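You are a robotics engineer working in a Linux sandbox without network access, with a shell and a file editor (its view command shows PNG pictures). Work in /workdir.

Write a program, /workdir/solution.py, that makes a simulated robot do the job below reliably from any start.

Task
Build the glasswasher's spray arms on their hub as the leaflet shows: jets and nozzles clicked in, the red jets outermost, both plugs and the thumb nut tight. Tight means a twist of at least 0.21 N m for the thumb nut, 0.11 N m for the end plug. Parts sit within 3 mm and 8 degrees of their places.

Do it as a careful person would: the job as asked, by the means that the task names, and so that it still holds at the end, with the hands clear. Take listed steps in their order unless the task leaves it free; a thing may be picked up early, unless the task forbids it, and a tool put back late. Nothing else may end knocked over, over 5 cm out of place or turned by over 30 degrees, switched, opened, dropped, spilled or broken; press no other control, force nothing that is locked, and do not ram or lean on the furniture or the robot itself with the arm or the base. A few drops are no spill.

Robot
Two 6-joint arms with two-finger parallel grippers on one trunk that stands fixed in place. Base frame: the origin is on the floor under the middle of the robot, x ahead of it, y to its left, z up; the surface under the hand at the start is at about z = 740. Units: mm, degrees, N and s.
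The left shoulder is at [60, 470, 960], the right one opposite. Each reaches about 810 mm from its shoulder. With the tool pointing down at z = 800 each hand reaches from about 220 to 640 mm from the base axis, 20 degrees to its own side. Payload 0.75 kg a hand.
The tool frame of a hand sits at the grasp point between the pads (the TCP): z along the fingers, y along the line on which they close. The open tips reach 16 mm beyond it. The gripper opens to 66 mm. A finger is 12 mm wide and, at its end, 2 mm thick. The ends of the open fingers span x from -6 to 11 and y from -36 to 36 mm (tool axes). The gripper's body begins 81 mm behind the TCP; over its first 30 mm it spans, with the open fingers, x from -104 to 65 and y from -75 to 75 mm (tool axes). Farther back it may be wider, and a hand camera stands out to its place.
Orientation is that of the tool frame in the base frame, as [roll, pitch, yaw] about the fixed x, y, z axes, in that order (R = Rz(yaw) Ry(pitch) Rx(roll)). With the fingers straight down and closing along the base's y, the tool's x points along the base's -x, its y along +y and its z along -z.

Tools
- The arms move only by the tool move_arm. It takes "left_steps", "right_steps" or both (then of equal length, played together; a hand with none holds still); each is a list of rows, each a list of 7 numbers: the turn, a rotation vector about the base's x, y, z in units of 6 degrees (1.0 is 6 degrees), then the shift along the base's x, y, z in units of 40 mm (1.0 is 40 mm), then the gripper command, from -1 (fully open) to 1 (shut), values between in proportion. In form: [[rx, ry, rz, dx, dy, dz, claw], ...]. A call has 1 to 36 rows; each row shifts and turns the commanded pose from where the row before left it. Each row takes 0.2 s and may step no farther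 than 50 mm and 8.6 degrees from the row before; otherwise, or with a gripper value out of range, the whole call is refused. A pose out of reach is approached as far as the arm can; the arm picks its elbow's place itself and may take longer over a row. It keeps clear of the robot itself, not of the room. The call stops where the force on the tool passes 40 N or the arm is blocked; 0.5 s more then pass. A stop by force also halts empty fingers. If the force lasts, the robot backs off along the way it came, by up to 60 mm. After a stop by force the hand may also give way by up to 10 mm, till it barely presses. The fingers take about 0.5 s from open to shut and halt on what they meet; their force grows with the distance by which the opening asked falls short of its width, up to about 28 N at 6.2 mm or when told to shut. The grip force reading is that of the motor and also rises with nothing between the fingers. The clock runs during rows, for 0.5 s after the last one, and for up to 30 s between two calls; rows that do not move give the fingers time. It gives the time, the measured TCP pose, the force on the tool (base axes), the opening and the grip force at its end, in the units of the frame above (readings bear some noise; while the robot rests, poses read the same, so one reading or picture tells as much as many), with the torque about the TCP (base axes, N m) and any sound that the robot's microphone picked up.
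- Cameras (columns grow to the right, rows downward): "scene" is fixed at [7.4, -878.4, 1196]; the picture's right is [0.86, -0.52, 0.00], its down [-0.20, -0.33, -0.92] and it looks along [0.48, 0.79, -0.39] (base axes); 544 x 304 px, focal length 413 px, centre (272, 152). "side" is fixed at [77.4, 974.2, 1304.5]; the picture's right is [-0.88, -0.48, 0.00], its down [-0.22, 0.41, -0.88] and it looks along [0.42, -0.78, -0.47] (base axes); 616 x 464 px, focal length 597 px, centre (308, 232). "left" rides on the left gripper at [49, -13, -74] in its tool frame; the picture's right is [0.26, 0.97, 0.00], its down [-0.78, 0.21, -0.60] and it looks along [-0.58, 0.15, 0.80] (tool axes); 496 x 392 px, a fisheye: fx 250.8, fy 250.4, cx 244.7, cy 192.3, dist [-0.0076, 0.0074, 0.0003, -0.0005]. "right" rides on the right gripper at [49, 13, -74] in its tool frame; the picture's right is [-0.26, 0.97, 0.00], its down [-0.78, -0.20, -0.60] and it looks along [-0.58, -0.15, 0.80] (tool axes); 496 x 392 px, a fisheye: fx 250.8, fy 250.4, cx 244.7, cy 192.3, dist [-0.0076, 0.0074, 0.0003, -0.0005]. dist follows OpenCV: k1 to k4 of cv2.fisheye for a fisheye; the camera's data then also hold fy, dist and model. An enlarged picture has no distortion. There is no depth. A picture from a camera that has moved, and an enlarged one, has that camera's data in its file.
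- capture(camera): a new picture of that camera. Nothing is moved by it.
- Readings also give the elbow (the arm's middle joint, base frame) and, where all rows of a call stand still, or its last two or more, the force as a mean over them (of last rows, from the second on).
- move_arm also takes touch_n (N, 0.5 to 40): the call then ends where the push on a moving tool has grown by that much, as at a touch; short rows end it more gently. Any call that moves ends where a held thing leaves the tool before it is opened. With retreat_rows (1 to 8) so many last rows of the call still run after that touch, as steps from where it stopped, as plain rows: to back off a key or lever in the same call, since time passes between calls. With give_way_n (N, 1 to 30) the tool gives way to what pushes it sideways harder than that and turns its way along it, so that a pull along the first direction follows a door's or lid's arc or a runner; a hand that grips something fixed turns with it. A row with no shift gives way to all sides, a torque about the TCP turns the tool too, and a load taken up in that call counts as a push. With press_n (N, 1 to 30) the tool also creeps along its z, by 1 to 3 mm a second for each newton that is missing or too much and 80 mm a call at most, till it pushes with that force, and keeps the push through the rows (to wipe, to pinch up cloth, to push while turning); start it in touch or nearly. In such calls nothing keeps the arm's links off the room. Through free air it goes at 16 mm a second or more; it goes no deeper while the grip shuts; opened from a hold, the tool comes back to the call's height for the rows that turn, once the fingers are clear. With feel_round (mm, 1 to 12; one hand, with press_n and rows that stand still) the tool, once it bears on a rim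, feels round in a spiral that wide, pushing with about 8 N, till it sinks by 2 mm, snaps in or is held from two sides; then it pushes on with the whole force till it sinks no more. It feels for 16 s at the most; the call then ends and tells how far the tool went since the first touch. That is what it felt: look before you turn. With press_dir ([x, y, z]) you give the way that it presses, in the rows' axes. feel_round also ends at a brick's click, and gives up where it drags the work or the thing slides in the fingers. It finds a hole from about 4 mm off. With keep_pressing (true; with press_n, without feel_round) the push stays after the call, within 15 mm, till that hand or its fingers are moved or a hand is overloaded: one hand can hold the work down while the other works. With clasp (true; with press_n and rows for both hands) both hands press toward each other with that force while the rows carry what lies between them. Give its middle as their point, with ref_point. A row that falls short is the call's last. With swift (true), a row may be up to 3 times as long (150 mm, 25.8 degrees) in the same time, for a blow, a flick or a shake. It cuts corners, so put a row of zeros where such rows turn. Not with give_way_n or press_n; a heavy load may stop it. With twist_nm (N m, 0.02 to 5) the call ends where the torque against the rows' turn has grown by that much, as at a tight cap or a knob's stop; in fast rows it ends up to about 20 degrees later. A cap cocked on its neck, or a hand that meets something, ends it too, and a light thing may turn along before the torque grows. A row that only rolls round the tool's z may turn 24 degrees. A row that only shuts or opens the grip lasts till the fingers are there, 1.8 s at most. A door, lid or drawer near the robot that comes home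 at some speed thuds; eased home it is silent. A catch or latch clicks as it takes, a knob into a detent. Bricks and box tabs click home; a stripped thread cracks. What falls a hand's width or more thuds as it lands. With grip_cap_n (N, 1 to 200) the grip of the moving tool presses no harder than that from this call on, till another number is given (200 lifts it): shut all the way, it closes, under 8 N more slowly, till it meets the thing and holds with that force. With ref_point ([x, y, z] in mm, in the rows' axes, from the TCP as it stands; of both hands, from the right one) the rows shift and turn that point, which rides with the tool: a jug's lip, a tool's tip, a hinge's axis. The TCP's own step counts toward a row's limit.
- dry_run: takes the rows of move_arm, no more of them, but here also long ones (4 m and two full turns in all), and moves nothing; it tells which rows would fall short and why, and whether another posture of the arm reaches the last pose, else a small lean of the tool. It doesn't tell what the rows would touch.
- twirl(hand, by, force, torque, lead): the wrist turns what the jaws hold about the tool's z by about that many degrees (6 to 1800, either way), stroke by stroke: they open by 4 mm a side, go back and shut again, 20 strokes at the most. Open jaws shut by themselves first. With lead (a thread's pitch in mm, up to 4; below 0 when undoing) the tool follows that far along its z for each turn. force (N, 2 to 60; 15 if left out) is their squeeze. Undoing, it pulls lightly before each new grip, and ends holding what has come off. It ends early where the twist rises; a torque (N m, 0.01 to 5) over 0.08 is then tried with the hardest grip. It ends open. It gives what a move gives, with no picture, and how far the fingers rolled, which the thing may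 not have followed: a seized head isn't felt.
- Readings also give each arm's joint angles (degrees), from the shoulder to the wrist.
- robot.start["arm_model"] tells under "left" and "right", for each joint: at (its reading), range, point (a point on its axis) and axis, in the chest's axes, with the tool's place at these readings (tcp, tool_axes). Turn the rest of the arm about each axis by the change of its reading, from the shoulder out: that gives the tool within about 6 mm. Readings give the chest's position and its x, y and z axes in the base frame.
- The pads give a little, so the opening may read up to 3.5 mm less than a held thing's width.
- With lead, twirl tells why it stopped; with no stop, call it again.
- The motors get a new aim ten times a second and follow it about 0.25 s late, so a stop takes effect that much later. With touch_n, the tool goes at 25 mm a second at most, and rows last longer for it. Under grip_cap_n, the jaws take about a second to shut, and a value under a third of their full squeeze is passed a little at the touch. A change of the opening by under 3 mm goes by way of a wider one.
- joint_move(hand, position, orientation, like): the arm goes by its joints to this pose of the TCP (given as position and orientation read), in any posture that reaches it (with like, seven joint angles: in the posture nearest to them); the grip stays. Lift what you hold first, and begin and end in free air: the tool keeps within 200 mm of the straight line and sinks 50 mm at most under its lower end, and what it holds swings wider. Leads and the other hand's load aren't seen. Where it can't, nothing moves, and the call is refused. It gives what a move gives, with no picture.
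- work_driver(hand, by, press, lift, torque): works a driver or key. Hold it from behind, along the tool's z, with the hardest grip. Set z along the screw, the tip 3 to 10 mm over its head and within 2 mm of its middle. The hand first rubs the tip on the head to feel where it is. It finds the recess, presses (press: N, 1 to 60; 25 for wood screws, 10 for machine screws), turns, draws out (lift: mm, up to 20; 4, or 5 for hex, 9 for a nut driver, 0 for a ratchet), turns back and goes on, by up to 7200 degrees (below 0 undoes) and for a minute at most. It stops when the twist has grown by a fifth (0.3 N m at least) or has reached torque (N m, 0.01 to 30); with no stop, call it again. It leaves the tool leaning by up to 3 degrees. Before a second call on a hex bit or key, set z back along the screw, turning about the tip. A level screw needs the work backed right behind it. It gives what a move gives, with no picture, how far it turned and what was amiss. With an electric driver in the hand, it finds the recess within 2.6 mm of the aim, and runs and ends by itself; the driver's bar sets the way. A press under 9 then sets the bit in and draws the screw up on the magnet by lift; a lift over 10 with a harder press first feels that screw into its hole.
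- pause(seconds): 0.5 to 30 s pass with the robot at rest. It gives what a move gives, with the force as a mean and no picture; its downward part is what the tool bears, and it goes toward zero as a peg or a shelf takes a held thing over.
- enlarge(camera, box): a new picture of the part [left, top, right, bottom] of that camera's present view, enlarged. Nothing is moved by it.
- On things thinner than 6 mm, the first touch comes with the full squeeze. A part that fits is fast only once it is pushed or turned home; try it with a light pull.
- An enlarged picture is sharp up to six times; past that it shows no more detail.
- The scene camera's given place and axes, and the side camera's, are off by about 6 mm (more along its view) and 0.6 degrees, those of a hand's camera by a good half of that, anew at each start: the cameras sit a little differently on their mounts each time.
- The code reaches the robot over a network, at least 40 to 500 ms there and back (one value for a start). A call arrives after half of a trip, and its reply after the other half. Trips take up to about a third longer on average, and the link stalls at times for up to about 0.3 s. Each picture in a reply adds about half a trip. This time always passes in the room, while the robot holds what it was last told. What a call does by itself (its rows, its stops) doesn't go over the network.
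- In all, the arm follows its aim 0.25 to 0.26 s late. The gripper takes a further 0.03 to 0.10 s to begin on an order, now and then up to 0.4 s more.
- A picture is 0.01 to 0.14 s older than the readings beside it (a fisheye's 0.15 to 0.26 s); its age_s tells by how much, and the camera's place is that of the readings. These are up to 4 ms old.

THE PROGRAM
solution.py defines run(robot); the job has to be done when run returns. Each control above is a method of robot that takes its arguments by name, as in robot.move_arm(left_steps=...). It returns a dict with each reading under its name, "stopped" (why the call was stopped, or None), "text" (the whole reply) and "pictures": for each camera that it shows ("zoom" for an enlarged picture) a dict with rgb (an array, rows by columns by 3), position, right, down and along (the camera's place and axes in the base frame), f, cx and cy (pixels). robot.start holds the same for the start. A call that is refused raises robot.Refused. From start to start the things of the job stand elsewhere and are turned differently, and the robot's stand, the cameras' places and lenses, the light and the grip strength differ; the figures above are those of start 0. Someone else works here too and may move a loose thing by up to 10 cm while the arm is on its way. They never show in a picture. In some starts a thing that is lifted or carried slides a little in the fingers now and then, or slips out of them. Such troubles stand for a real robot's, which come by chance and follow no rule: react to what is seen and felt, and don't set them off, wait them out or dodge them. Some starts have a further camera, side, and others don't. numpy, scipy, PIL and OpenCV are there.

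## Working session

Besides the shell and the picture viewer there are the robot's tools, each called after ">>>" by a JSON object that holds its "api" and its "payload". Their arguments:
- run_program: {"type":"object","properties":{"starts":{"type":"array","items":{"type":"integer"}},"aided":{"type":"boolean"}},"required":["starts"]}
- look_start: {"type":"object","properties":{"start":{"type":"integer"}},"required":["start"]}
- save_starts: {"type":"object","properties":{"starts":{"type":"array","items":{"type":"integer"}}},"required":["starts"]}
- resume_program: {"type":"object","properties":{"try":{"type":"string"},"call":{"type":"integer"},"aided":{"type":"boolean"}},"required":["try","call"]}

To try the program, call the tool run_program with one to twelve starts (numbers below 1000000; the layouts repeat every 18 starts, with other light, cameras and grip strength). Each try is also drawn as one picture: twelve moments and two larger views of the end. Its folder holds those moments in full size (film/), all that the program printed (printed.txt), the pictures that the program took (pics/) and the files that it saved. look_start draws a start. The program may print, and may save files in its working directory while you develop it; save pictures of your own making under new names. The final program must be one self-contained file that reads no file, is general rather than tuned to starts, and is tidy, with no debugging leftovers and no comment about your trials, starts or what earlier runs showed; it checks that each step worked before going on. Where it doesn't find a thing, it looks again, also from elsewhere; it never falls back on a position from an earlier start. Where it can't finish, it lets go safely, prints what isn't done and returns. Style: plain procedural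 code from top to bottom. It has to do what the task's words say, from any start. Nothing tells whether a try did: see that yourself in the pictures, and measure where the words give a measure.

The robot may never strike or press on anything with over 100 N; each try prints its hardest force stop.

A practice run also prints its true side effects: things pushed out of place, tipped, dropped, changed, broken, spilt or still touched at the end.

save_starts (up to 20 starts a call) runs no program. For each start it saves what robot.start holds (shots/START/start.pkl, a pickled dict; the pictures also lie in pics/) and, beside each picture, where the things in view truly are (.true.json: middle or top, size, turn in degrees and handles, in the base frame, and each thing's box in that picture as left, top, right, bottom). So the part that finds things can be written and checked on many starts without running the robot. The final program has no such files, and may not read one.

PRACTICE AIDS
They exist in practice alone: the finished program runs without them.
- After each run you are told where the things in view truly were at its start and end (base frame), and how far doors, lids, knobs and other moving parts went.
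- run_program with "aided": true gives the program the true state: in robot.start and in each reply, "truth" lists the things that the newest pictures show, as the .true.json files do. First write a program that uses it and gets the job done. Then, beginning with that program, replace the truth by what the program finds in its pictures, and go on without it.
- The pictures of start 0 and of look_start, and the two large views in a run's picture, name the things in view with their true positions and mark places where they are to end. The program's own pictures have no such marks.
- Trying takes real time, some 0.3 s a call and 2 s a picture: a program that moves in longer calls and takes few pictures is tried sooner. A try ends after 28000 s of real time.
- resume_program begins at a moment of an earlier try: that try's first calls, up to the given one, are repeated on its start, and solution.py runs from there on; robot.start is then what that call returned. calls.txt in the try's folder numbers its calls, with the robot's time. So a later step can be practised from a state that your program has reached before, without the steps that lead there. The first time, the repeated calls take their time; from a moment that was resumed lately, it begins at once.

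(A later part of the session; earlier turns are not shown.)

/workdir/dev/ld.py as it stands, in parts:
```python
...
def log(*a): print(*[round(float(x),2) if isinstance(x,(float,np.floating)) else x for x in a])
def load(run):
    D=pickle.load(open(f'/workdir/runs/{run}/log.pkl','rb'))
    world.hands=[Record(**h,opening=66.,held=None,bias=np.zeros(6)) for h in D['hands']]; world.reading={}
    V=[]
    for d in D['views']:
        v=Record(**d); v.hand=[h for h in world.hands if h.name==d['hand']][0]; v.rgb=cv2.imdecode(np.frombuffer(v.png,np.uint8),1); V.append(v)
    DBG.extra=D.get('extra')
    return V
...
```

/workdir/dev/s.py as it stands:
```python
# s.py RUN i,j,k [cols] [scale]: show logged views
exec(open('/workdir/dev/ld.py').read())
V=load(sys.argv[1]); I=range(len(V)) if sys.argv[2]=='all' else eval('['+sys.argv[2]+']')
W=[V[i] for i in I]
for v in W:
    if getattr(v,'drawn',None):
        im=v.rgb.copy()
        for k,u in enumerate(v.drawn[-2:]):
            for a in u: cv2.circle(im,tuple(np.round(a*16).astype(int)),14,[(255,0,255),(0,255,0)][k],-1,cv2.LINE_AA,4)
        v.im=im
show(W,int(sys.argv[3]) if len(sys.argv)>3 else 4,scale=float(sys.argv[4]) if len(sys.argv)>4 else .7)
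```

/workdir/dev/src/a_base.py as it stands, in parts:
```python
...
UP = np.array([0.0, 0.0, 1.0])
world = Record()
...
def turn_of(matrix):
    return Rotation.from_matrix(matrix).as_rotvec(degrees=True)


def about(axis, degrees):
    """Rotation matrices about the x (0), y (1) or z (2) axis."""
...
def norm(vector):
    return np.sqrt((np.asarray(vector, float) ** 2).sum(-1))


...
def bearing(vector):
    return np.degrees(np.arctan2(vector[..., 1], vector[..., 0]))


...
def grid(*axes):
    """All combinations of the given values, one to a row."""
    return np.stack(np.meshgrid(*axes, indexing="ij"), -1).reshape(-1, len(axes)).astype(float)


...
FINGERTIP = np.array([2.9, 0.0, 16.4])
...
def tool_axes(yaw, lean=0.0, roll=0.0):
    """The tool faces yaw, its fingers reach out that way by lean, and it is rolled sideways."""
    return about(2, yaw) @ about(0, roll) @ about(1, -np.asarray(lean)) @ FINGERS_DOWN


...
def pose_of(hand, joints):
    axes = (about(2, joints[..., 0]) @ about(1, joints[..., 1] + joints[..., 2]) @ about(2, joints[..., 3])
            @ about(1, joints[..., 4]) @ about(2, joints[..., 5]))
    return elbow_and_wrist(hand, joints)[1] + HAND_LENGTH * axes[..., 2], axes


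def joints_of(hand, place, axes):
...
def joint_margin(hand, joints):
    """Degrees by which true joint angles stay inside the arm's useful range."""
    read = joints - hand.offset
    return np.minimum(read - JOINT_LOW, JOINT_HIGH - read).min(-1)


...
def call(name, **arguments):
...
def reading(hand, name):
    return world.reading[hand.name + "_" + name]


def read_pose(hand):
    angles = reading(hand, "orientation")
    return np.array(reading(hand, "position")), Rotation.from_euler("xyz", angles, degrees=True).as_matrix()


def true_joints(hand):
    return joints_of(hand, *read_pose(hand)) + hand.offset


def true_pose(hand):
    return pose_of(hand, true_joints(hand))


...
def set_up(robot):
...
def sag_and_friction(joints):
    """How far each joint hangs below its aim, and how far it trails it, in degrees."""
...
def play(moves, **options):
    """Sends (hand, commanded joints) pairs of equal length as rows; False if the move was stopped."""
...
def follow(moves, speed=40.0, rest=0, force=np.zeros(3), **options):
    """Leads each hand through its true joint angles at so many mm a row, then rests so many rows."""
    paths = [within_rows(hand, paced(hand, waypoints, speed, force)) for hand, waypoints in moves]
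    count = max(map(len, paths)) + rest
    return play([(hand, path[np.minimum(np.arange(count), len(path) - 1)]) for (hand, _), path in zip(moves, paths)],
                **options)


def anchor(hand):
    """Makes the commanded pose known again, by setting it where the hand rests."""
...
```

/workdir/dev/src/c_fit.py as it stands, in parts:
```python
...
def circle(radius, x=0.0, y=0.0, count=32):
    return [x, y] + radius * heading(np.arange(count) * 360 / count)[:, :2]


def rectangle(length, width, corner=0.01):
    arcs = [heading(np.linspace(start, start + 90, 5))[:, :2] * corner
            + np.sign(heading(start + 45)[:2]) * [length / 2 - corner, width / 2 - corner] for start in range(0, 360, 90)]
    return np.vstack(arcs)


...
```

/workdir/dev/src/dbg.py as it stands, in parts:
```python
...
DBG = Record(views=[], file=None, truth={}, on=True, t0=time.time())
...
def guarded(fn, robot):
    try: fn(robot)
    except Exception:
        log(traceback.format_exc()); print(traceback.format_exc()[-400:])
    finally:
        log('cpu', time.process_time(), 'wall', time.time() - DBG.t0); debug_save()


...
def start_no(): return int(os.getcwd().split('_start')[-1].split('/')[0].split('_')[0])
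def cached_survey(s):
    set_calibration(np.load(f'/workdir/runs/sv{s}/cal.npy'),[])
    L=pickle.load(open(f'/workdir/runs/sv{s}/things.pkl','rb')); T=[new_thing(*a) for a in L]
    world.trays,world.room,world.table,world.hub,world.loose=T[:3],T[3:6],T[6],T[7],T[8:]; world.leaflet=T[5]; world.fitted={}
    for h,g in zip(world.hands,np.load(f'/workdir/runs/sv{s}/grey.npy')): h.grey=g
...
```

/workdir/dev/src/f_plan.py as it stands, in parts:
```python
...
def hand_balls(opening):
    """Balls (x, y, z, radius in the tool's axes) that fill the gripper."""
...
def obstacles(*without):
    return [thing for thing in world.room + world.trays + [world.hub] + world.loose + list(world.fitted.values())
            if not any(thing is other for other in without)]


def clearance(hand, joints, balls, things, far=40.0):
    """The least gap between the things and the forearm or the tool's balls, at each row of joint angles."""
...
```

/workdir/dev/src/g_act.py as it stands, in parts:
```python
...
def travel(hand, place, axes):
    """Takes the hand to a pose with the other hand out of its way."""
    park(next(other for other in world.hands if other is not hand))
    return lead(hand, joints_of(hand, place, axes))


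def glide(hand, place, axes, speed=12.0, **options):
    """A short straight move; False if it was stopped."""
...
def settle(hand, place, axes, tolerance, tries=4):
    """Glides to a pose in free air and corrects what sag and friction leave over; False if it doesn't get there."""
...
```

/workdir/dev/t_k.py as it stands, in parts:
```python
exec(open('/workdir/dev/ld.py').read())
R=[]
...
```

View /workdir/dev/o.png

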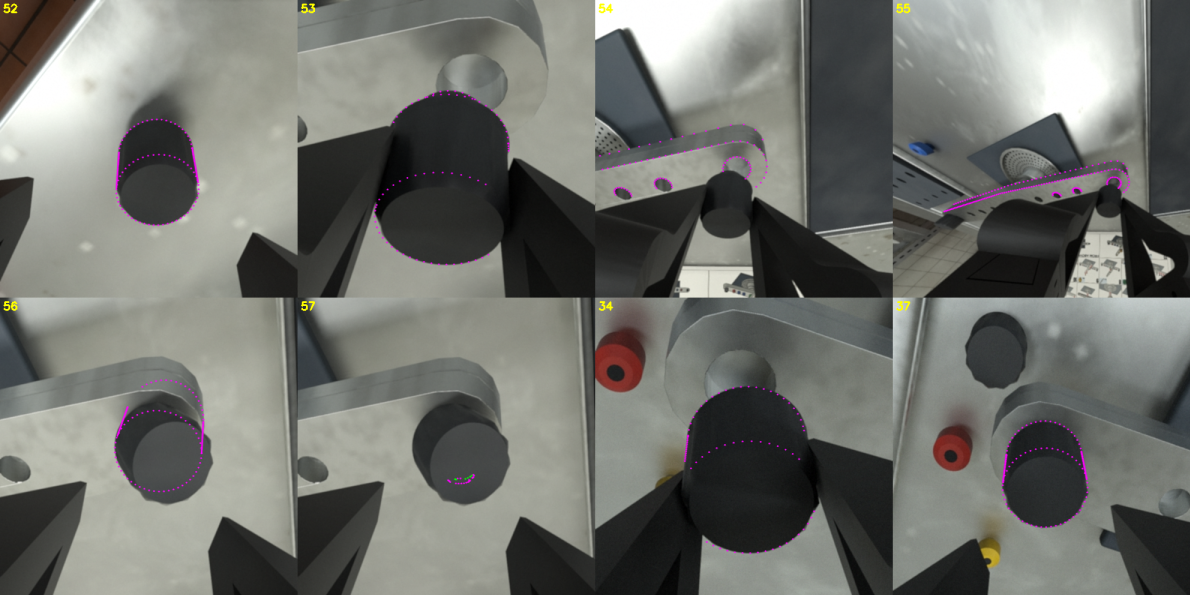

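```bash
cd /workdir && cat dev/t_k.py; cat > dev/t_lag.py <<'E'
exec(open('dev/ld.py').read())
np.set_printoptions(precision=2)
import matplotlib; matplotlib.use('Agg'); import matplotlib.pyplot as plt
fig,ax=plt.subplots(6,3,figsize=(15,14))
for c,run in enumerate(sys.argv[1:]):
    D=pickle.load(open(f'runs/{run}/log.pkl','rb'))['extra']
    for hn,col in (('left','b'),('right','r')):
        E=[e for e in D if e['hand']==hn]
        q=np.array([e['q'] for e in E]); cmd=np.array([e['cmd'] for e in E]); sag,fr=sag_and_friction(q)
        dq=np.diff(q,axis=0); lag=(cmd-q+sag)[1:]
        ok=np.abs(dq).max(1)<12
        for j in range(6):
            ax[j,c].plot(np.arcsinh(dq[ok,j]*3),lag[ok,j],col+'.',ms=3); ax[j,c].set_ylim(-1.5,1.5) if j in(1,2) else ax[j,c].set_ylim(-.8,.8); ax[j,c].grid(True); ax[j,c].set_title(f'{run} j{j+1}')
plt.tight_layout(); plt.savefig('dev/o.png',dpi=75)
E
python3 dev/t_lag.py 022_start1 022_start3 022_start12
```

```text
exec(open('/workdir/dev/ld.py').read())
R=[]
for run in sys.argv[1:]:
    load(run)
    for e in DBG.extra:
        h=[h for h in world.hands if h.name==e['hand']][0]; q=e['q']; p,A=pose_of(h,q)
        J=np.array([np.r_[(pose_of(h,q+.01*d)[0]-p)/1000,np.radians(turn_of(pose_of(h,q+.01*d)[1]@A.T))]/np.radians(.01) for d in np.eye(6)])
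        R.append(np.r_[q-e['cmd'],J@np.r_[e['F'],e['M']],sag_and_friction(q)[0]])
R=np.array(R); np.set_printoptions(precision=3)
for j in range(6):
    x=R[:,j]-R[:,12+j]; y=R[:,6+j]; k=np.polyfit(x,y,1); print(j,k,np.std(y-np.polyval(k,x)),np.std(y),x.min().round(2),x.max().round(2))Traceback (most recent call last):
  File "/workdir/dev/t_lag.py", line 3, in <module>
    import matplotlib; matplotlib.use('Agg'); import matplotlib.pyplot as plt
    ^^^^^^^^^^^^^^^^^
ModuleNotFoundError: No module named 'matplotlib'
```

```bash
cd /workdir && cat > dev/plot.py <<'E'
import numpy as np, cv2
class Ax:
    def __init__(s,xl,yl,title='',w=420,h=200):
        s.im=np.full((h,w,3),255,np.uint8); s.xl,s.yl,s.w,s.h=xl,yl,w,h
        for v in np.linspace(*yl,5): y=s.p(0,v)[1]; cv2.line(s.im,(0,y),(w,y),(210,210,210)); cv2.putText(s.im,'%.2g'%v,(2,min(max(y,10),h-2)),0,.35,(0,0,0))
        for v in np.linspace(*xl,5): x=s.p(v,0)[0]; cv2.line(s.im,(x,0),(x,h),(210,210,210)); cv2.putText(s.im,'%.3g'%v,(min(x,w-25),h-12),0,.35,(0,0,0))
        cv2.putText(s.im,title,(40,12),0,.45,(0,0,0)); cv2.rectangle(s.im,(0,0),(w-1,h-1),(0,0,0))
    def p(s,x,y): return int((x-s.xl[0])/(s.xl[1]-s.xl[0])*s.w),int((s.yl[1]-y)/(s.yl[1]-s.yl[0])*s.h)
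    def dots(s,X,Y,c=(255,0,0),r=1):
        for x,y in zip(X,Y): cv2.circle(s.im,s.p(x,y),r,c,-1)
        return s
    def line(s,X,Y,c=(255,0,0)):
        cv2.polylines(s.im,[np.array([s.p(x,y) for x,y in zip(X,Y)],np.int32)],False,c); return s
def save(rows,f='/workdir/dev/o.png'): cv2.imwrite(f,np.vstack([np.hstack([a.im for a in r]) for r in rows]))
E
cat > dev/t_lag.py <<'E'
exec(open('dev/ld.py').read())
from plot import *
R=[[] for j in range(6)]
for c,run in enumerate(sys.argv[1:]):
    D=pickle.load(open(f'runs/{run}/log.pkl','rb'))['extra']
    for j in range(6): R[j].append(Ax((-4,4),(-1.6,1.6) if j in(1,2) else (-.8,.8),f'{run} j{j+1}',400,170))
    for hn,col in (('left',(255,0,0)),('right',(0,0,255))):
        E=[e for e in D if e['hand']==hn]
        q=np.array([e['q'] for e in E]); cmd=np.array([e['cmd'] for e in E]); sag,fr=sag_and_friction(q)
        dq=np.diff(q,axis=0); lag=(cmd-q+sag)[1:]
        ok=np.abs(dq).max(1)<12
        for j in range(6): R[j][-1].dots(np.arcsinh(dq[ok,j]*3),lag[ok,j],col)
save(R)
E
python3 dev/t_lag.py 022_start1 022_start3 022_start12
```

```text
(no output)
```

View /workdir/dev/o.png

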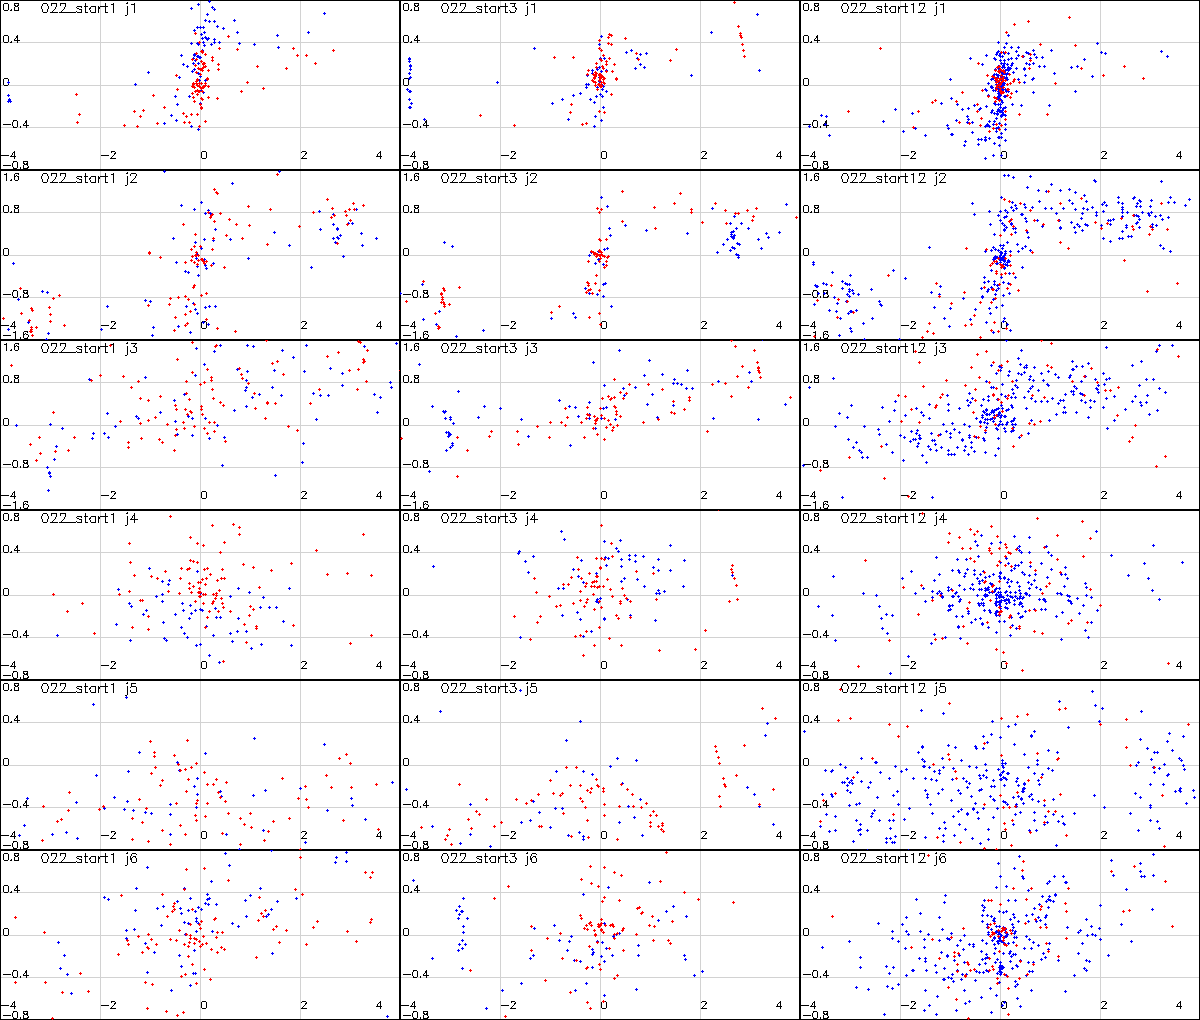

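```bash
cd /workdir && cat > dev/t_lag2.py <<'E'
exec(open('dev/ld.py').read())
from plot import *
np.set_printoptions(precision=2)
R=[[] for j in range(6)]
def torque(h,e):
    q=e['q']; p,A=pose_of(h,q)
    J=np.array([np.r_[(pose_of(h,q+.01*d)[0]-p)/1000,np.radians(turn_of(pose_of(h,q+.01*d)[1]@A.T))]/np.radians(.01) for d in np.eye(6)])
    return J@np.r_[e['F'],e['M']]
for c,run in enumerate(sys.argv[1:]):
    load(run); D=DBG.extra
    L=[2,4,2.5,.8,.8,.2]
    for j in range(6): R[j]+=[Ax((-4,4),(-L[j],L[j]),f'{run} j{j+1} torque vs move',320,170),Ax((-1.5,1.5),(-L[j],L[j]),f'torque vs lag',320,170)]
    for h,col in zip(world.hands,((255,0,0),(0,0,255))):
        E=[e for e in D if e['hand']==h.name]
        q=np.array([e['q'] for e in E]); cmd=np.array([e['cmd'] for e in E]); sag,fr=sag_and_friction(q)
        T=-np.array([torque(h,e) for e in E])[1:]
        dq=np.diff(q,axis=0); lag=(cmd-q+sag)[1:]
        ok=np.abs(dq).max(1)<12
        for j in range(6): R[j][-2].dots(np.arcsinh(dq[ok,j]*3),T[ok,j],col); R[j][-1].dots(lag[ok,j],T[ok,j],col)
save(R)
E
python3 dev/t_lag2.py 022_start1 022_start12
```

```text
(no output)
```

View /workdir/dev/o.png

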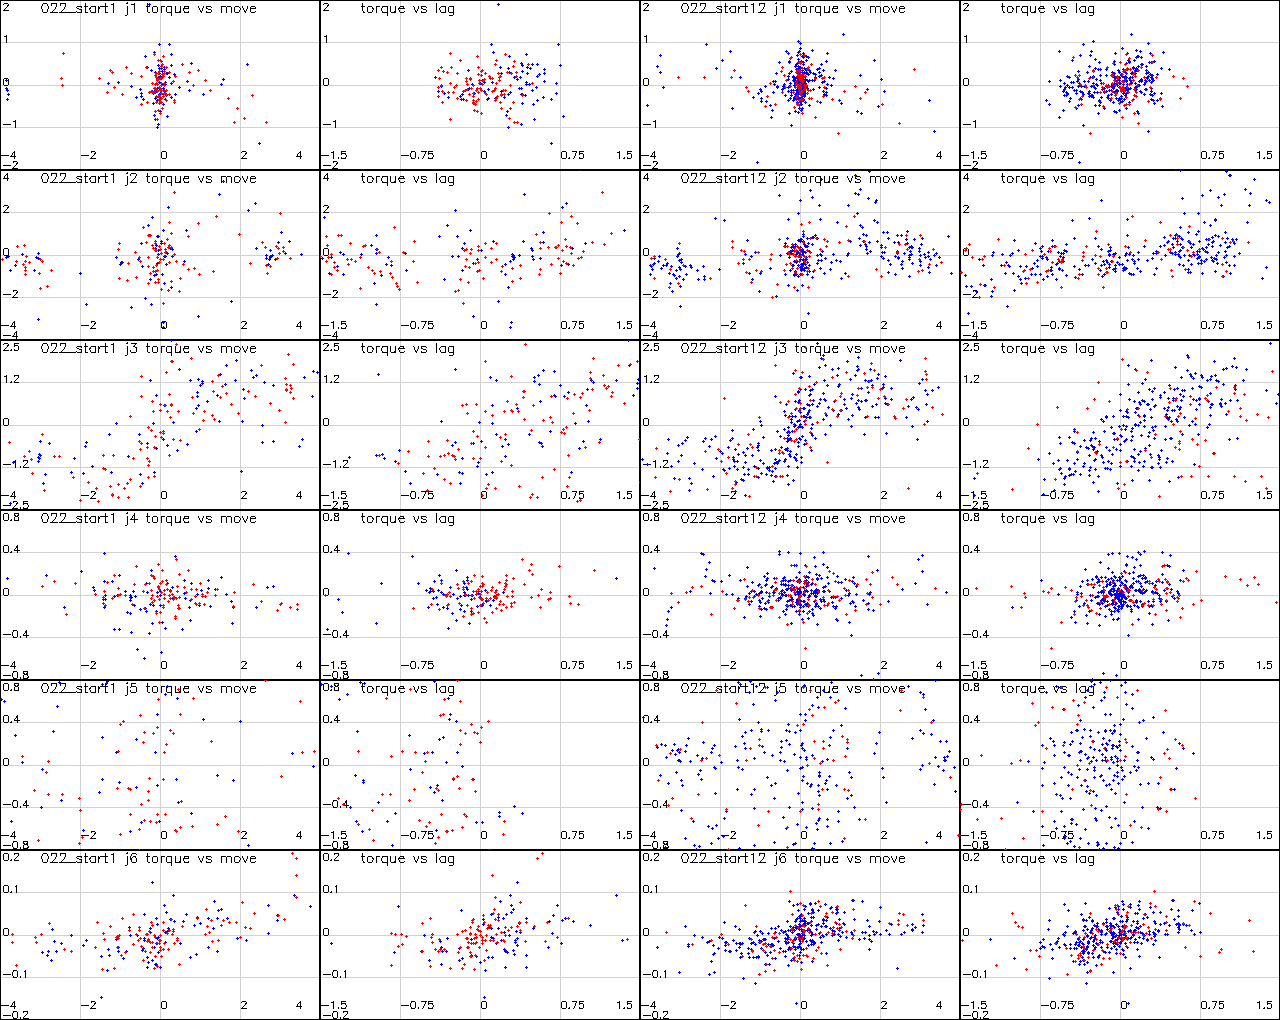

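```bash
cd /workdir && cat dev/mk.sh && cat > dev/x8.py <<'E'
def jm(hand,cmd):
    hand.command=cmd.copy(); place,axes=pose_of(hand,cmd)
    call("joint_move", hand=hand.name, position=place.tolist(), like=list(reading(hand, "joint angles")), orientation=Rotation.from_matrix(axes).as_euler("xyz", degrees=True).tolist())
def main(robot):
    set_up(robot)
    for hand in world.hands: anchor(hand)
    cached_survey(start_no()%18); R=[]
    hand=world.hands[0]
    travel(hand,np.array([520,160,960.]),tool_axes(-36,15))
    for mode in ('joint','rows','rows3'):
        anchor(hand); c=hand.command.copy()
        for d in [1]*14+[-1]*24+[1]*20+[0]*4+[-1]*10:
            c=c+d*np.array([.12,.2,-.2,.15,.15,.2]); t=world.reading['time']
            if mode=='joint': jm(hand,c)
            elif mode=='rows': play([(hand,c[None])])
            else: play([(hand,np.array([c,c,c]))])
            R.append((mode,c.copy(),joints_of(hand,*read_pose(hand)),world.reading['time']-t,reading(hand,'joint angles')))
    pickle.dump(R,open('R.pkl','wb'))
def run(robot): guarded(main,robot)
E
dev/mk.sh x8
```

```text
#!/bin/bash
# mk.sh X : solution = sources + dbg + dev/X.py
cd /workdir; cat dev/src/[a-y]_*.py dev/src/dbg.py dev/$1.py > solution.py; python3 -m py_compile solution.py && wc -l solution.py
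2072 solution.py
```

>>> {"api": "run_program", "payload": {"starts": [1]}}

```text
start 1: the program ran to its end; ended at 212 s after 223 calls; force stops 0; side effects: none; picture: runs/023_start1/film.png
truly, at the start (base frame, mm): spray arm hub middle [545.0, 0.0, 816.0], turned -90.0 degrees; scrap screen middle [605.0, -370.0, 757.0], turned -90.0 degrees; bearing ring middle [623.0, 161.0, 746.0], turned 68.0 degrees; wash arm middle [540.0, 265.0, 759.0], turned 0.0 degrees; spacer sleeve middle [539.0, 140.0, 753.0], turned -57.0 degrees; rinse arm middle [540.0, 340.0, 756.0], turned -90.0 degrees; thrust washer middle [339.0, 200.0, 744.0], turned 75.0 degrees; thumb nut middle [582.0, -507.0, 750.0], turned 11.0 degrees; wash jet middle [367.0, -259.0, 755.0], turned 58.0 degrees; wash jet middle [432.0, -148.0, 751.0], turned 72.0 degrees; wash jet middle [337.0, -393.0, 751.0], turned 15.0 degrees; wash jet middle [367.0, -309.0, 755.0], turned 89.0 degrees; drive jet middle [575.0, -191.0, 751.0], turned -94.0 degrees; drive jet middle [379.0, -45.0, 751.0], turned 122.0 degrees; end plug middle [525.0, -183.0, 756.0], turned 77.0 degrees; end plug middle [546.0, -271.0, 760.0], turned -11.0 degrees
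truly, at the end (base frame, mm): spray arm hub middle [545.0, 0.0, 816.0], turned -90.0 degrees; scrap screen middle [605.0, -370.0, 757.0], turned -90.0 degrees; bearing ring middle [623.0, 161.0, 746.0], turned 68.0 degrees; wash arm middle [540.0, 265.0, 759.0], turned 0.0 degrees; spacer sleeve middle [539.0, 140.0, 753.0], turned -57.0 degrees; rinse arm middle [540.0, 340.0, 756.0], turned -90.0 degrees; thrust washer middle [339.0, 200.0, 744.0], turned 75.0 degrees; thumb nut middle [582.0, -507.0, 750.0], turned 11.0 degrees; wash jet middle [367.0, -259.0, 755.0], turned 58.0 degrees; wash jet middle [432.0, -148.0, 751.0], turned 72.0 degrees; wash jet middle [337.0, -393.0, 751.0], turned 15.0 degrees; wash jet middle [367.0, -309.0, 755.0], turned 89.0 degrees; drive jet middle [575.0, -191.0, 751.0], turned -94.0 degrees; drive jet middle [379.0, -45.0, 751.0], turned 122.0 degrees; end plug middle [525.0, -183.0, 756.0], turned 77.0 degrees; end plug middle [546.0, -271.0, 760.0], turned -11.0 degrees
```

```bash
cd /workdir && cat > dev/t_lag3.py <<'E'
exec(open('dev/ld.py').read())
from plot import *
np.set_printoptions(precision=2)
load(sys.argv[1]); D=pickle.load(open(f'runs/{sys.argv[1]}/R.pkl','rb'))
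R=[[] for j in range(6)]
for mode in dict.fromkeys(d[0] for d in D):
    E=[d for d in D if d[0]==mode]; c=np.array([e[1] for e in E]); q=np.array([e[2] for e in E]); print(mode,np.mean([e[3] for e in E]))
    for j in range(6):
        a=Ax((0,len(E)),(-1.8,1.8) if j in (1,2) else (-.8,.8),f'{mode} j{j+1} cmd-q (blue), dq (red)',400,170); x=np.arange(len(E))
        a.line(x,(c-q)[:,j]).dots(x,(c-q)[:,j]).dots(x[1:],np.diff(q[:,j]),(0,0,255),2); R[j].append(a)
save(R)
E
python3 dev/t_lag3.py 023_start1
```

```text
joint 0.7958333333333333
rows 0.8027777777777777
rows3 1.1972222222222222
```

View /workdir/dev/o.png

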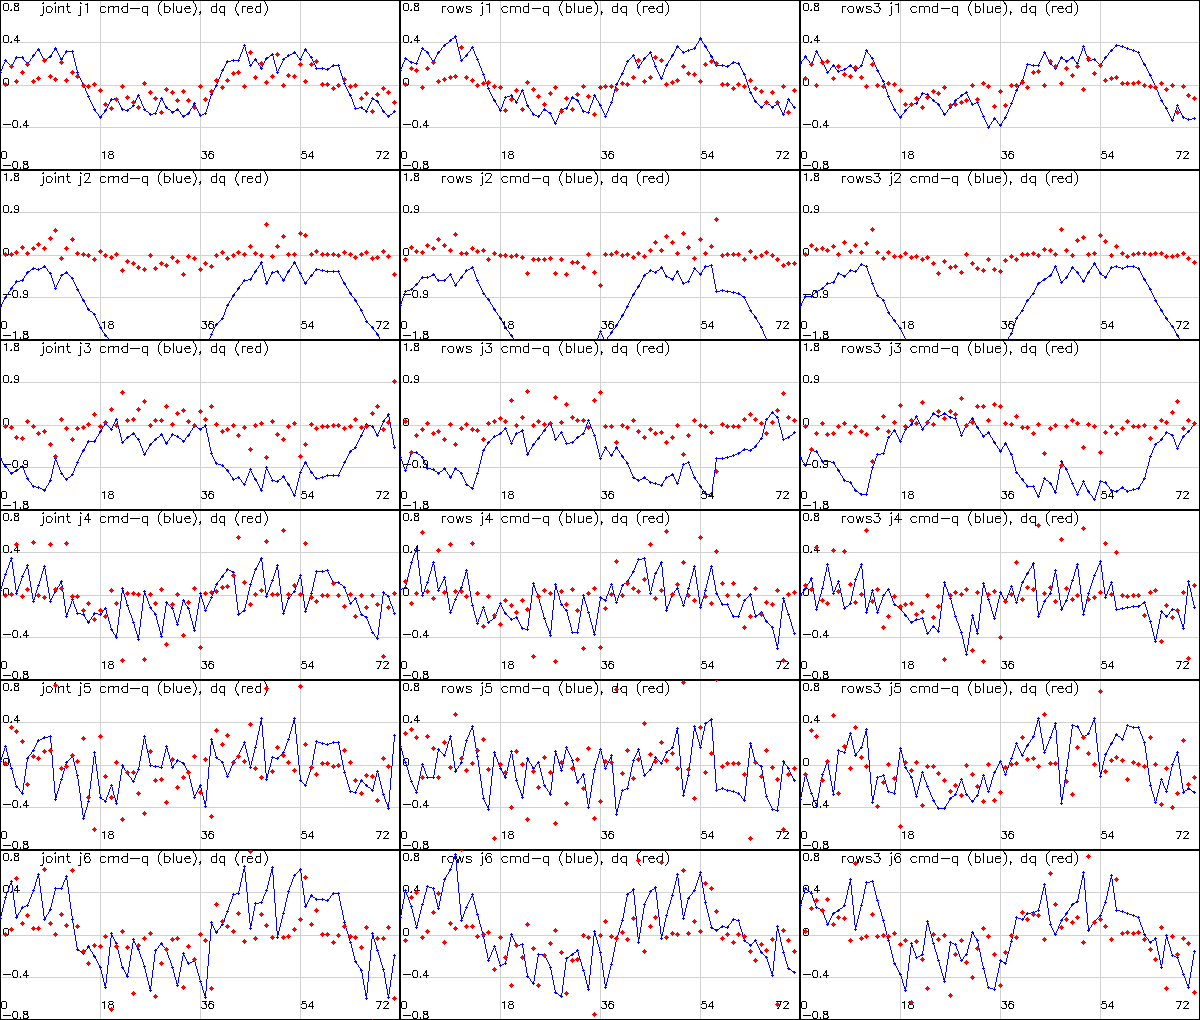

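```bash
cd /workdir && awk '$1>=72 && $1<=89.6' runs/022_start12/log.txt | cut -c1-250; echo; awk '$1>=199 && $1<=209.5' runs/022_start12/log.txt | cut -c1-150; echo; awk '$1>=57 && $1<=66' runs/022_start3/log.txt | cut -c1-150; echo; awk '$1>=859 && $1<=877' runs/022_start12/log.txt | cut -c1-150; python3 dev/s.py 022_start12 121,122,123,124 4 0.6
```

```text
  72.4   inspect hub v 9 [501.  145.6 741.6] d [1.  0.6 0.5] tilt 0.13 sup 0.62 
  74.8       glide [-0.3 -0.7  1.1] F [-3.   3.   1.3] 
  76.1       glide [ 0.1 -0.2  1. ] F [-3.1  1.8  0.9] 
  77.6   grip 35.8 29.5
  79.3       glide [5.  5.6 0.3] F [19.3  1.8 -0.1] [-12.4  -4.   -0. ]
  81.0       glide [ 5.3  6.  -0.3] F [19.   2.7  0.7] [-14.4  -6.2  -0. ]
  82.4        move_arm stopped in row 4 (left hand): the held thing left the tool; the commanded pose is now the measured one {'stopped in row 4 (left hand)': 'the held thing left the tool; the commanded pose is now the measured one'}
  83.3       glide [-36.6 -37.7  -6. ] F [-0.1 -0.8 -2. ] [-16.5  -8.6   0. ]
  88.0       glide [ 0.4  0.9 -0.9] F [ 2.4 -4.3 -2.5] 
  89.5   inspect hub v 10 [381.8  51.2 747.5] d [  0.6 -29.6   5.9] tilt 0.53 sup 0.27 
  89.5 SURVEY

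 199.5   grip 35.4 29.1
 201.0       glide [10.5  9.   0.3] F [12.7 13.9  1.8] [-10.5  -7.7  -0. ]
 202.2        move_arm stopped in row 3 (left hand): the arm was blocked; the commanded pose is now the measured one {'stopped in row 3 (left hand)': 
 203.1       glide [24.2 17.8 -0.1] F [ 0.3  0.1 -1.7] [-14.7 -11.3  -0. ]
 207.9       glide [ 1.7  0.4 -0.6] F [ 2.  -3.9 -1.7] 
 209.4   inspect hub v 37 [445.7 128.6 741.2] d [ 1.5  0.8 -0.4] tilt 0.35 sup 0.65 
 209.4 site (np.float64(3.9205081274909075), array([445.7, 128.6, 741.2])) [0.]
 209.4 LEG None blue jet [520. 300. 740.] left [  7.5   0.  336.    0. ]  to [560. 290. 740.] cost 0.29

  57.5   grip 35.6 32.7
  58.9       glide [-3.9 -0.2  0.4] F [ 10.9 -15.2   0.1] [-8.9  9.5  0. ]
  60.0       glide [-2.7 -0.9  0.3] F [ 12.1 -14.8   0.2] [-7.4  9.5  0. ]
  64.4       glide [-1.1  1.   0.2] F [ 3.1 -3.1 -2.4] 
  65.7   inspect hub v 6 [417.7  59.9 742.2] d [ 0.5  0.6 -0.1] tilt 0.36 sup 0.61 
  65.7 site (np.float64(1.3155747936168645), array([417.7,  59.9, 742.2])) [0.]
  65.7 CHECKPOINT site call 44
  65.7 LEG 0 scrap screen [ 547.7 -325.5  743.3] right [ 30.   0. 324.   0.]  to [417.7  59.9 754.2] cost 1.13

 859.8   held v 121 [0.3 0.7 0.4] [ 0.5  0.4 -0.2] sup 0.66
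 859.8   carrier v 122 [443.7 128.8 805.5] d [-1.8  1.5 -1.3] [ 0.6 -0.5  0. ] sup 0.64 221
 861.9       glide [ 0.6  0.2 -3.2] F [ 4.7  7.  -0.2] 
 863.0       glide [1.5 0.4 1.3] F [ 4.9  5.7 -0.4] 
 863.9       glide [0.7 0.9 2.1] F [ 2.7  3.8 -1.2] 
 864.8       glide [-1.8  3.3  3.3] F [ 3.3  3.6 -1. ] 
 866.1       glide [ 2.3 -1.1  3.3] F [ 0.5  1.8 -0.9] 
 867.6       glide [1.4 0.9 5.7] F [1.4 0.5 2.7] [0. 0. 0.]
 867.6     at 0 0 [ 1.3 -1.2  5.7] 
 868.7       glide [0.7 1.2 3.3] F [-3.5 -5.2  8.8] [-0. -0. -3.]
 868.7     at 0 3 [ 1.2 -0.7  3.3] 
 869.6       glide [0.9 1.4 3.2] F [2.1 1.1 9. ] [-0. -0. -3.]
 869.6     at 0 3 [ 1.5 -0.7  3.2] 
 870.5       glide [0.3 0.8 3.1] F [1.3 2.8 8. ] [-0. -0. -7.]
 870.5     at 0 7 [ 0.9 -0.1  3.1] 
 871.4       glide [-0.7 -0.1  2.4] F [ 2.2  4.1 16.5] [ -0.  -0. -11.]
 871.4     at 0 11 [-0.2  0.8  2.4] 
 872.3       glide [-5.5  0.6 -9.8] F [-1.1  1.5 22.9] [ -0.  -0. -16.]
 872.3     at 0 16 [-0.7  5.9 -9.9] 
 876.8       glide [0.3 0.2 1.1] F [ 4.4  6.  -1. ] 
 876.8   seated? 9 v 124 [ 3.4  4.1 -1.2] tilt 0.2 sup 0.89
 876.8 CHECKPOINT 9 call 521
 876.8 LEG None blue jet [542. -20. 740.] right [22.5  0.  48.   0. ]  to [310.  30. 740.] cost 4.78
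```

View /workdir/dev/o.png

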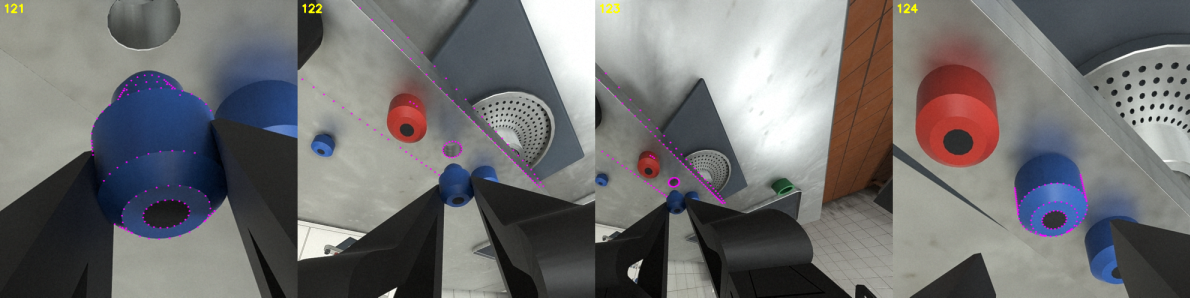

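```bash
cd /workdir && for s in 1 3 12; do tail -n 1 runs/022_start$s/log.txt; done; nproc; free -g | head -2; awk '$1>=388 && $1<=433' runs/022_start12/log.txt | cut -c1-130 | grep -v glide; awk '$1>=432 && $1<=533' runs/022_start12/log.txt | cut -c1-130 | grep -v glide;  awk '$1>=936 && $1<=958' runs/022_start12/log.txt | cut -c1-130; python3 dev/s.py 022_start12 65,66,67,71,72,73,74,75 4 0.6
```

```text
 893.9 cpu 82.57 wall 912.2
1598.0 cpu 159.63 wall 1602.83
1236.2 cpu 93.62 wall 1433.4
2
               total        used        free      shared  buff/cache   available
Mem:               3           0           3           0           0           3
 388.8   seated? 3 v 64 [ 0.3 -0.7  4.1] tilt 0.76 sup 0.65
 388.8   strokes 1.9 right [  0.   0. 130.   0.   0.   0. -20.   0.]
 404.8   stroke False False 0.05 -150.46 23.6
 412.7     screw v 66 [420.1 -34.5 821.3] [-1.5 -0.8 -1. ] tilt 0.92 sup 0.71
 420.5   stroke False False -0.0 -150.37 23.2
 428.6     screw v 67 [420.  -33.6 822.2] [-0.8  0.5  0.4] tilt 0.83 sup 0.23
 432.0   carrier v 68 [444.6 127.8 806.2] d [-0.7  0.3 -0.1] [ 0.3 -0.  -1. ] sup 0.73 144
 432.0   seated? 3 v 70 [-0.8 -0.9  4.3] tilt 0.4 sup 0.66
 432.0   strokes 1.89 right [  0.   0. 130.   0.   0.   0. -20.   0.]
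 432.0   carrier v 68 [444.6 127.8 806.2] d [-0.7  0.3 -0.1] [ 0.3 -0.  -1. ] sup 0.73 144
 432.0   seated? 3 v 70 [-0.8 -0.9  4.3] tilt 0.4 sup 0.66
 432.0   strokes 1.89 right [  0.   0. 130.   0.   0.   0. -20.   0.]
 446.4   stroke False False 0.05 -150.49 23.4
 454.5     screw v 72 [418.1 -33.8 820.7] [-0.4 -0.7 -0.5] tilt 0.21 sup 0.46
 463.1   stroke False False 0.08 -150.49 23.5
 471.2     screw v 73 [418.3 -33.6 820.5] [ 0.1 -0.1 -0.4] tilt 0.23 sup 0.48
 479.7   stroke False False 0.05 -150.81 23.5
 487.8     screw v 74 [418.  -33.6 820.8] [-0.3 -0.   0. ] tilt 0.51 sup 0.37
 496.9   stroke False False 0.07 -150.83 23.4
 505.0     screw v 75 [423.  -34.4 820.2] [ 4.9 -0.8 -0.6] tilt 0.3 sup 0.58
 514.4   stroke True False 0.27 -150.14 23.6
 522.5     screw v 76 [419.8 -34.  820.1] [-0.8 -0.1 -0.4] tilt 0.27 sup 0.71
 525.9     twist 0.23
 527.4     twist 0.26
 527.4   stroke False True 0.26 -369.69 23.4
 532.8   carrier v 77 [444.2 128.4 806.4] d [-0.4  0.6  0.2] [ 0.1 -0.1  1.5] sup 0.78 201
 532.8   seated? 3 v 79 [-0.9 -0.5  2.4] tilt 1.44 sup 0.72
 532.8 CHECKPOINT 3 call 311
 532.8 LEG None end plug [ 579.7 -332.8  751.5] right [52.5  0.   0.   0. ]  to [310.  10. 740.] cost 8.58
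 936.0   inspect spacer sleeve v 133 [341.6 308.9 739.9] d [-0.1  0.1  0.1] tilt 0.48 sup 0.87 0.76
 953.3       glide [ 2.8  0.2 -1.1] F [0.9 0.2 0.8] 
 954.2       glide [ 0.4 -0.4  1.1] F [ 2.5 -1.4 -1.7] 
 955.5       glide [ 0.7 -0.4  0.5] F [ 0.6 -0.7  2. ] 
 957.0   grip 28.4 28.8
```

View /workdir/dev/o.png

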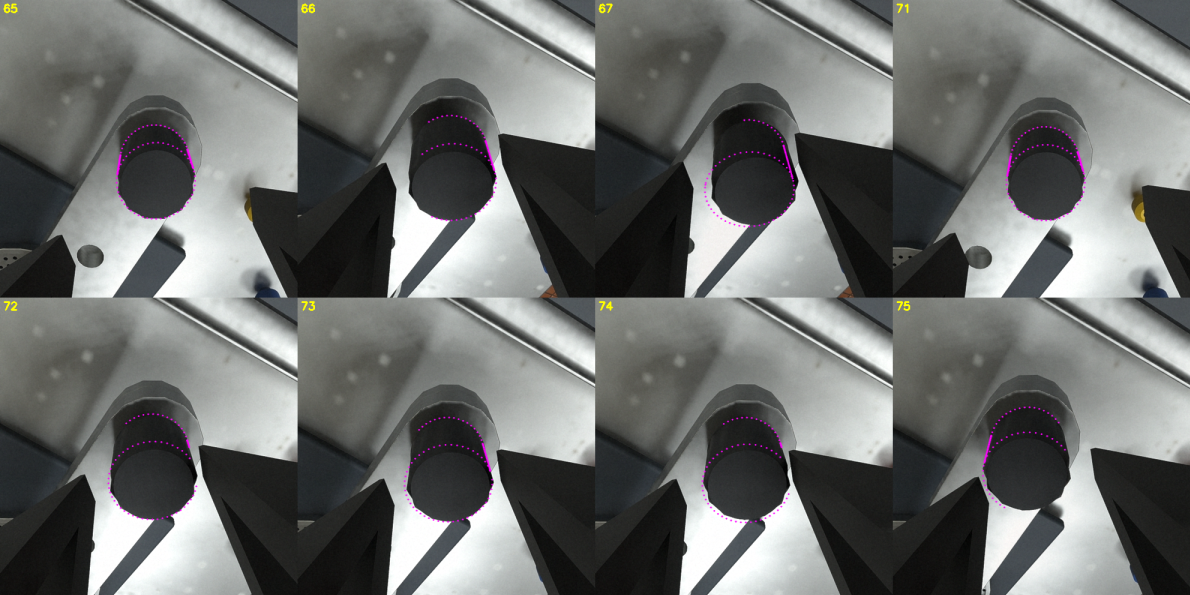

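```bash
cd /workdir && cat > dev/t_lag4.py <<'E'
exec(open('dev/ld.py').read())
np.set_printoptions(precision=2)
load(sys.argv[1]); D=pickle.load(open(f'runs/{sys.argv[1]}/R.pkl','rb')); h=world.hands[0]
for mode in dict.fromkeys(d[0] for d in D):
    E=[d for d in D if d[0]==mode]; c=np.array([e[1] for e in E]); q=np.array([e[2] for e in E]); ja=np.array([e[4] for e in E])
    p,A=pose_of(h,q); pc,Ac=pose_of(h,c); e=(p+A@FINGERTIP-pc-Ac@FINGERTIP)@about(2,q[0,0])
    for a,b in ((7,14),(24,38),(48,58)): print(mode,e[a:b].mean(0),e[a:b].std(0),'joint sd',(q-c)[a:b].std(0))
    d=ja[:,[0,1,3,4,5,6]]*[-1,1,1,-1,1,-1]-q; print('reading - ik',d.std(0))
    print(np.c_[e,q-c][56:64])
E
python3 dev/t_lag4.py 023_start1
```

```text
joint [ -4.73  -3.06 -10.74] [0.34 0.44 0.32] joint sd [0.04 0.14 0.21 0.14 0.21 0.17]
joint [ -1.7    2.83 -21.12] [0.35 0.34 0.54] joint sd [0.06 0.1  0.16 0.14 0.17 0.17]
joint [ -4.62  -2.61 -10.59] [0.28 0.45 0.61] joint sd [0.06 0.13 0.18 0.15 0.19 0.19]
reading - ik [0.03 0.05 0.07 0.04 0.06 0.05]
[[ -4.51  -2.61 -10.2   -0.26   0.43   1.01  -0.01   0.02  -0.37]
 [ -4.12  -2.42  -9.52  -0.16   0.3    1.14  -0.22  -0.22  -0.33]
 [ -4.04  -2.37  -9.52  -0.15   0.32   1.1   -0.23  -0.21  -0.33]
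 [ -3.95  -2.31  -9.52  -0.15   0.34   1.07  -0.23  -0.19  -0.32]
 [ -3.87  -2.23  -9.62  -0.18   0.36   1.06  -0.11  -0.21  -0.39]
 [ -3.87  -2.23  -9.62  -0.18   0.36   1.06  -0.11  -0.21  -0.39]
 [ -3.87  -0.44 -10.6   -0.01   0.6    0.8   -0.07   0.07  -0.12]
 [ -3.59   1.18 -11.38   0.1    0.81   0.56   0.08   0.25   0.07]]
rows [ -4.35  -3.55 -10.78] [0.31 0.6  0.51] joint sd [0.07 0.13 0.16 0.13 0.13 0.21]
rows [ -2.04   2.76 -21.52] [0.42 0.48 0.74] joint sd [0.07 0.17 0.2  0.17 0.16 0.18]
rows [ -4.52  -3.11 -10.81] [0.5  0.9  0.72] joint sd [0.08 0.17 0.26 0.14 0.25 0.18]
reading - ik [0.03 0.04 0.07 0.05 0.06 0.05]
[[ -4.97  -3.58 -10.64  -0.26   0.22   1.49  -0.27  -0.43  -0.07]
 [ -4.3   -1.92 -11.77  -0.18   0.77   0.71  -0.01   0.24  -0.04]
 [ -4.28  -1.54 -11.77  -0.18   0.76   0.71   0.09   0.22  -0.08]
 [ -4.2   -1.48 -11.77  -0.18   0.78   0.68   0.09   0.24  -0.07]
 [ -4.11  -1.4  -11.67  -0.21   0.79   0.64   0.2    0.25  -0.14]
 [ -4.02  -1.35 -11.67  -0.2    0.81   0.61   0.2    0.27  -0.14]
 [ -3.92  -0.87 -12.15  -0.1    0.91   0.52   0.05   0.33   0.05]
 [ -2.18   0.59 -14.52   0.07   1.18   0.55  -0.01  -0.21   0.1 ]]
rows3 [ -5.16  -2.11 -10.7 ] [0.71 0.66 0.69] joint sd [0.06 0.12 0.22 0.15 0.21 0.16]
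rows3 [ -2.04   2.79 -20.73] [0.43 0.64 0.44] joint sd [0.1  0.15 0.25 0.19 0.13 0.16]
rows3 [ -5.11  -2.84 -11.05] [0.48 0.45 0.82] joint sd [0.06 0.11 0.17 0.16 0.17 0.16]
reading - ik [0.03 0.04 0.07 0.04 0.06 0.05]
[[ -5.46  -3.64 -10.6   -0.32   0.27   1.39  -0.12  -0.21  -0.56]
 [ -5.26  -3.2  -10.52  -0.37   0.25   1.41   0.13  -0.28  -0.23]
 [ -5.09  -3.09 -10.42  -0.36   0.29   1.33   0.13  -0.24  -0.22]
 [ -4.89  -2.99 -10.42  -0.34   0.25   1.4    0.12  -0.38  -0.2 ]
 [ -4.86  -2.85 -10.32  -0.33   0.25   1.37   0.11  -0.35  -0.18]
 [ -4.74  -2.66 -10.42  -0.31   0.28   1.34   0.11  -0.35  -0.16]
 [ -4.5   -1.68 -11.61  -0.19   0.52   1.14   0.07  -0.22  -0.  ]
 [ -4.02  -0.04 -11.19  -0.09   0.74   0.66   0.25   0.19   0.07]]
```

```bash
cd /workdir && cat > dev/x9.py <<'E'
def tip(hand):
    p,a=true_pose(hand); return p+a@FINGERTIP
def step_to(hand,place,axes,variant,first):
    goal=place+axes@FINGERTIP
    if variant in (2,3,5) and norm(turn_of(true_pose(hand)[1]@axes.T))<1.2:
        axes=true_pose(hand)[1]; place=goal-axes@FINGERTIP
    if variant==4 and not first:
        c=hand.command; p,a=pose_of(hand,c+hand.offset); d=goal-tip(hand); d[:2]*=.7
        n=joints_of(hand,p+d,a)-hand.offset; d1=n[0]-c[0]
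        if abs(d1)>.04: n[0]=true_joints(hand)[0]-hand.offset[0]+d1+np.sign(d1)*.23
        play([(hand,np.array([(c+n)/2,n]))])
    else:
        follow([(hand,joints_of(hand,place,axes)[None])],12 if variant!=5 else 1.6)
        if variant==1: hand.bias=np.clip(hand.bias+.5*(true_joints(hand)-joints_of(hand,place,axes)),-1,1)
        if variant in(2,5): hand.bias=np.clip(hand.bias+.5*(joints_of(hand,place+tip(hand)-goal,axes)-joints_of(hand,place,axes)),-1,1)
    return tip(hand)-goal
def main(robot):
    set_up(robot)
    for hand in world.hands: anchor(hand)
    s=start_no(); cached_survey(s%18); R=[]; rng=np.random.default_rng(s)
    for hand in world.hands:
        n=0
        while n<3:
            place=np.array([rng.uniform(300,620),hand.side*rng.uniform(-100,350),875.]); lean=rng.choice([0,7.5,15,22,30,45])
            axes=tool_axes(bearing(place-hand.shoulder)+rng.uniform(-50,50),lean); q=joints_of(hand,place,axes)
            if joint_margin(hand,q)<4 or joint_margin(hand,joints_of(hand,place+45*UP,axes))<2 or clearance(hand,q[None],hand_balls(20),obstacles())[0]<39: continue
            n+=1; hand.opening=20
            for variant in range(6):
                travel(hand,place+rng.uniform(-15,15,3)+40*UP,axes); glide(hand,place+24*UP+rng.normal(size=3)*2,axes); t=world.reading['time']
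                if variant==0:
                    settle(hand,place+10*UP,axes,.9,5); E=[tip(hand)-place-10*UP-axes@FINGERTIP]
                    glide(hand,place,axes,5); E=E*7+[tip(hand)-place-axes@FINGERTIP]
                else: E=[step_to(hand,place+h*UP,axes,variant,h==21) for h in range(21,-1,-3)]
                R.append((variant,np.array(E)@about(2,q[0]),q,world.reading['time']-t))
    pickle.dump(R,open('R.pkl','wb'))
def run(robot): guarded(main,robot)
E
dev/mk.sh x9
```

```text
2089 solution.py
```

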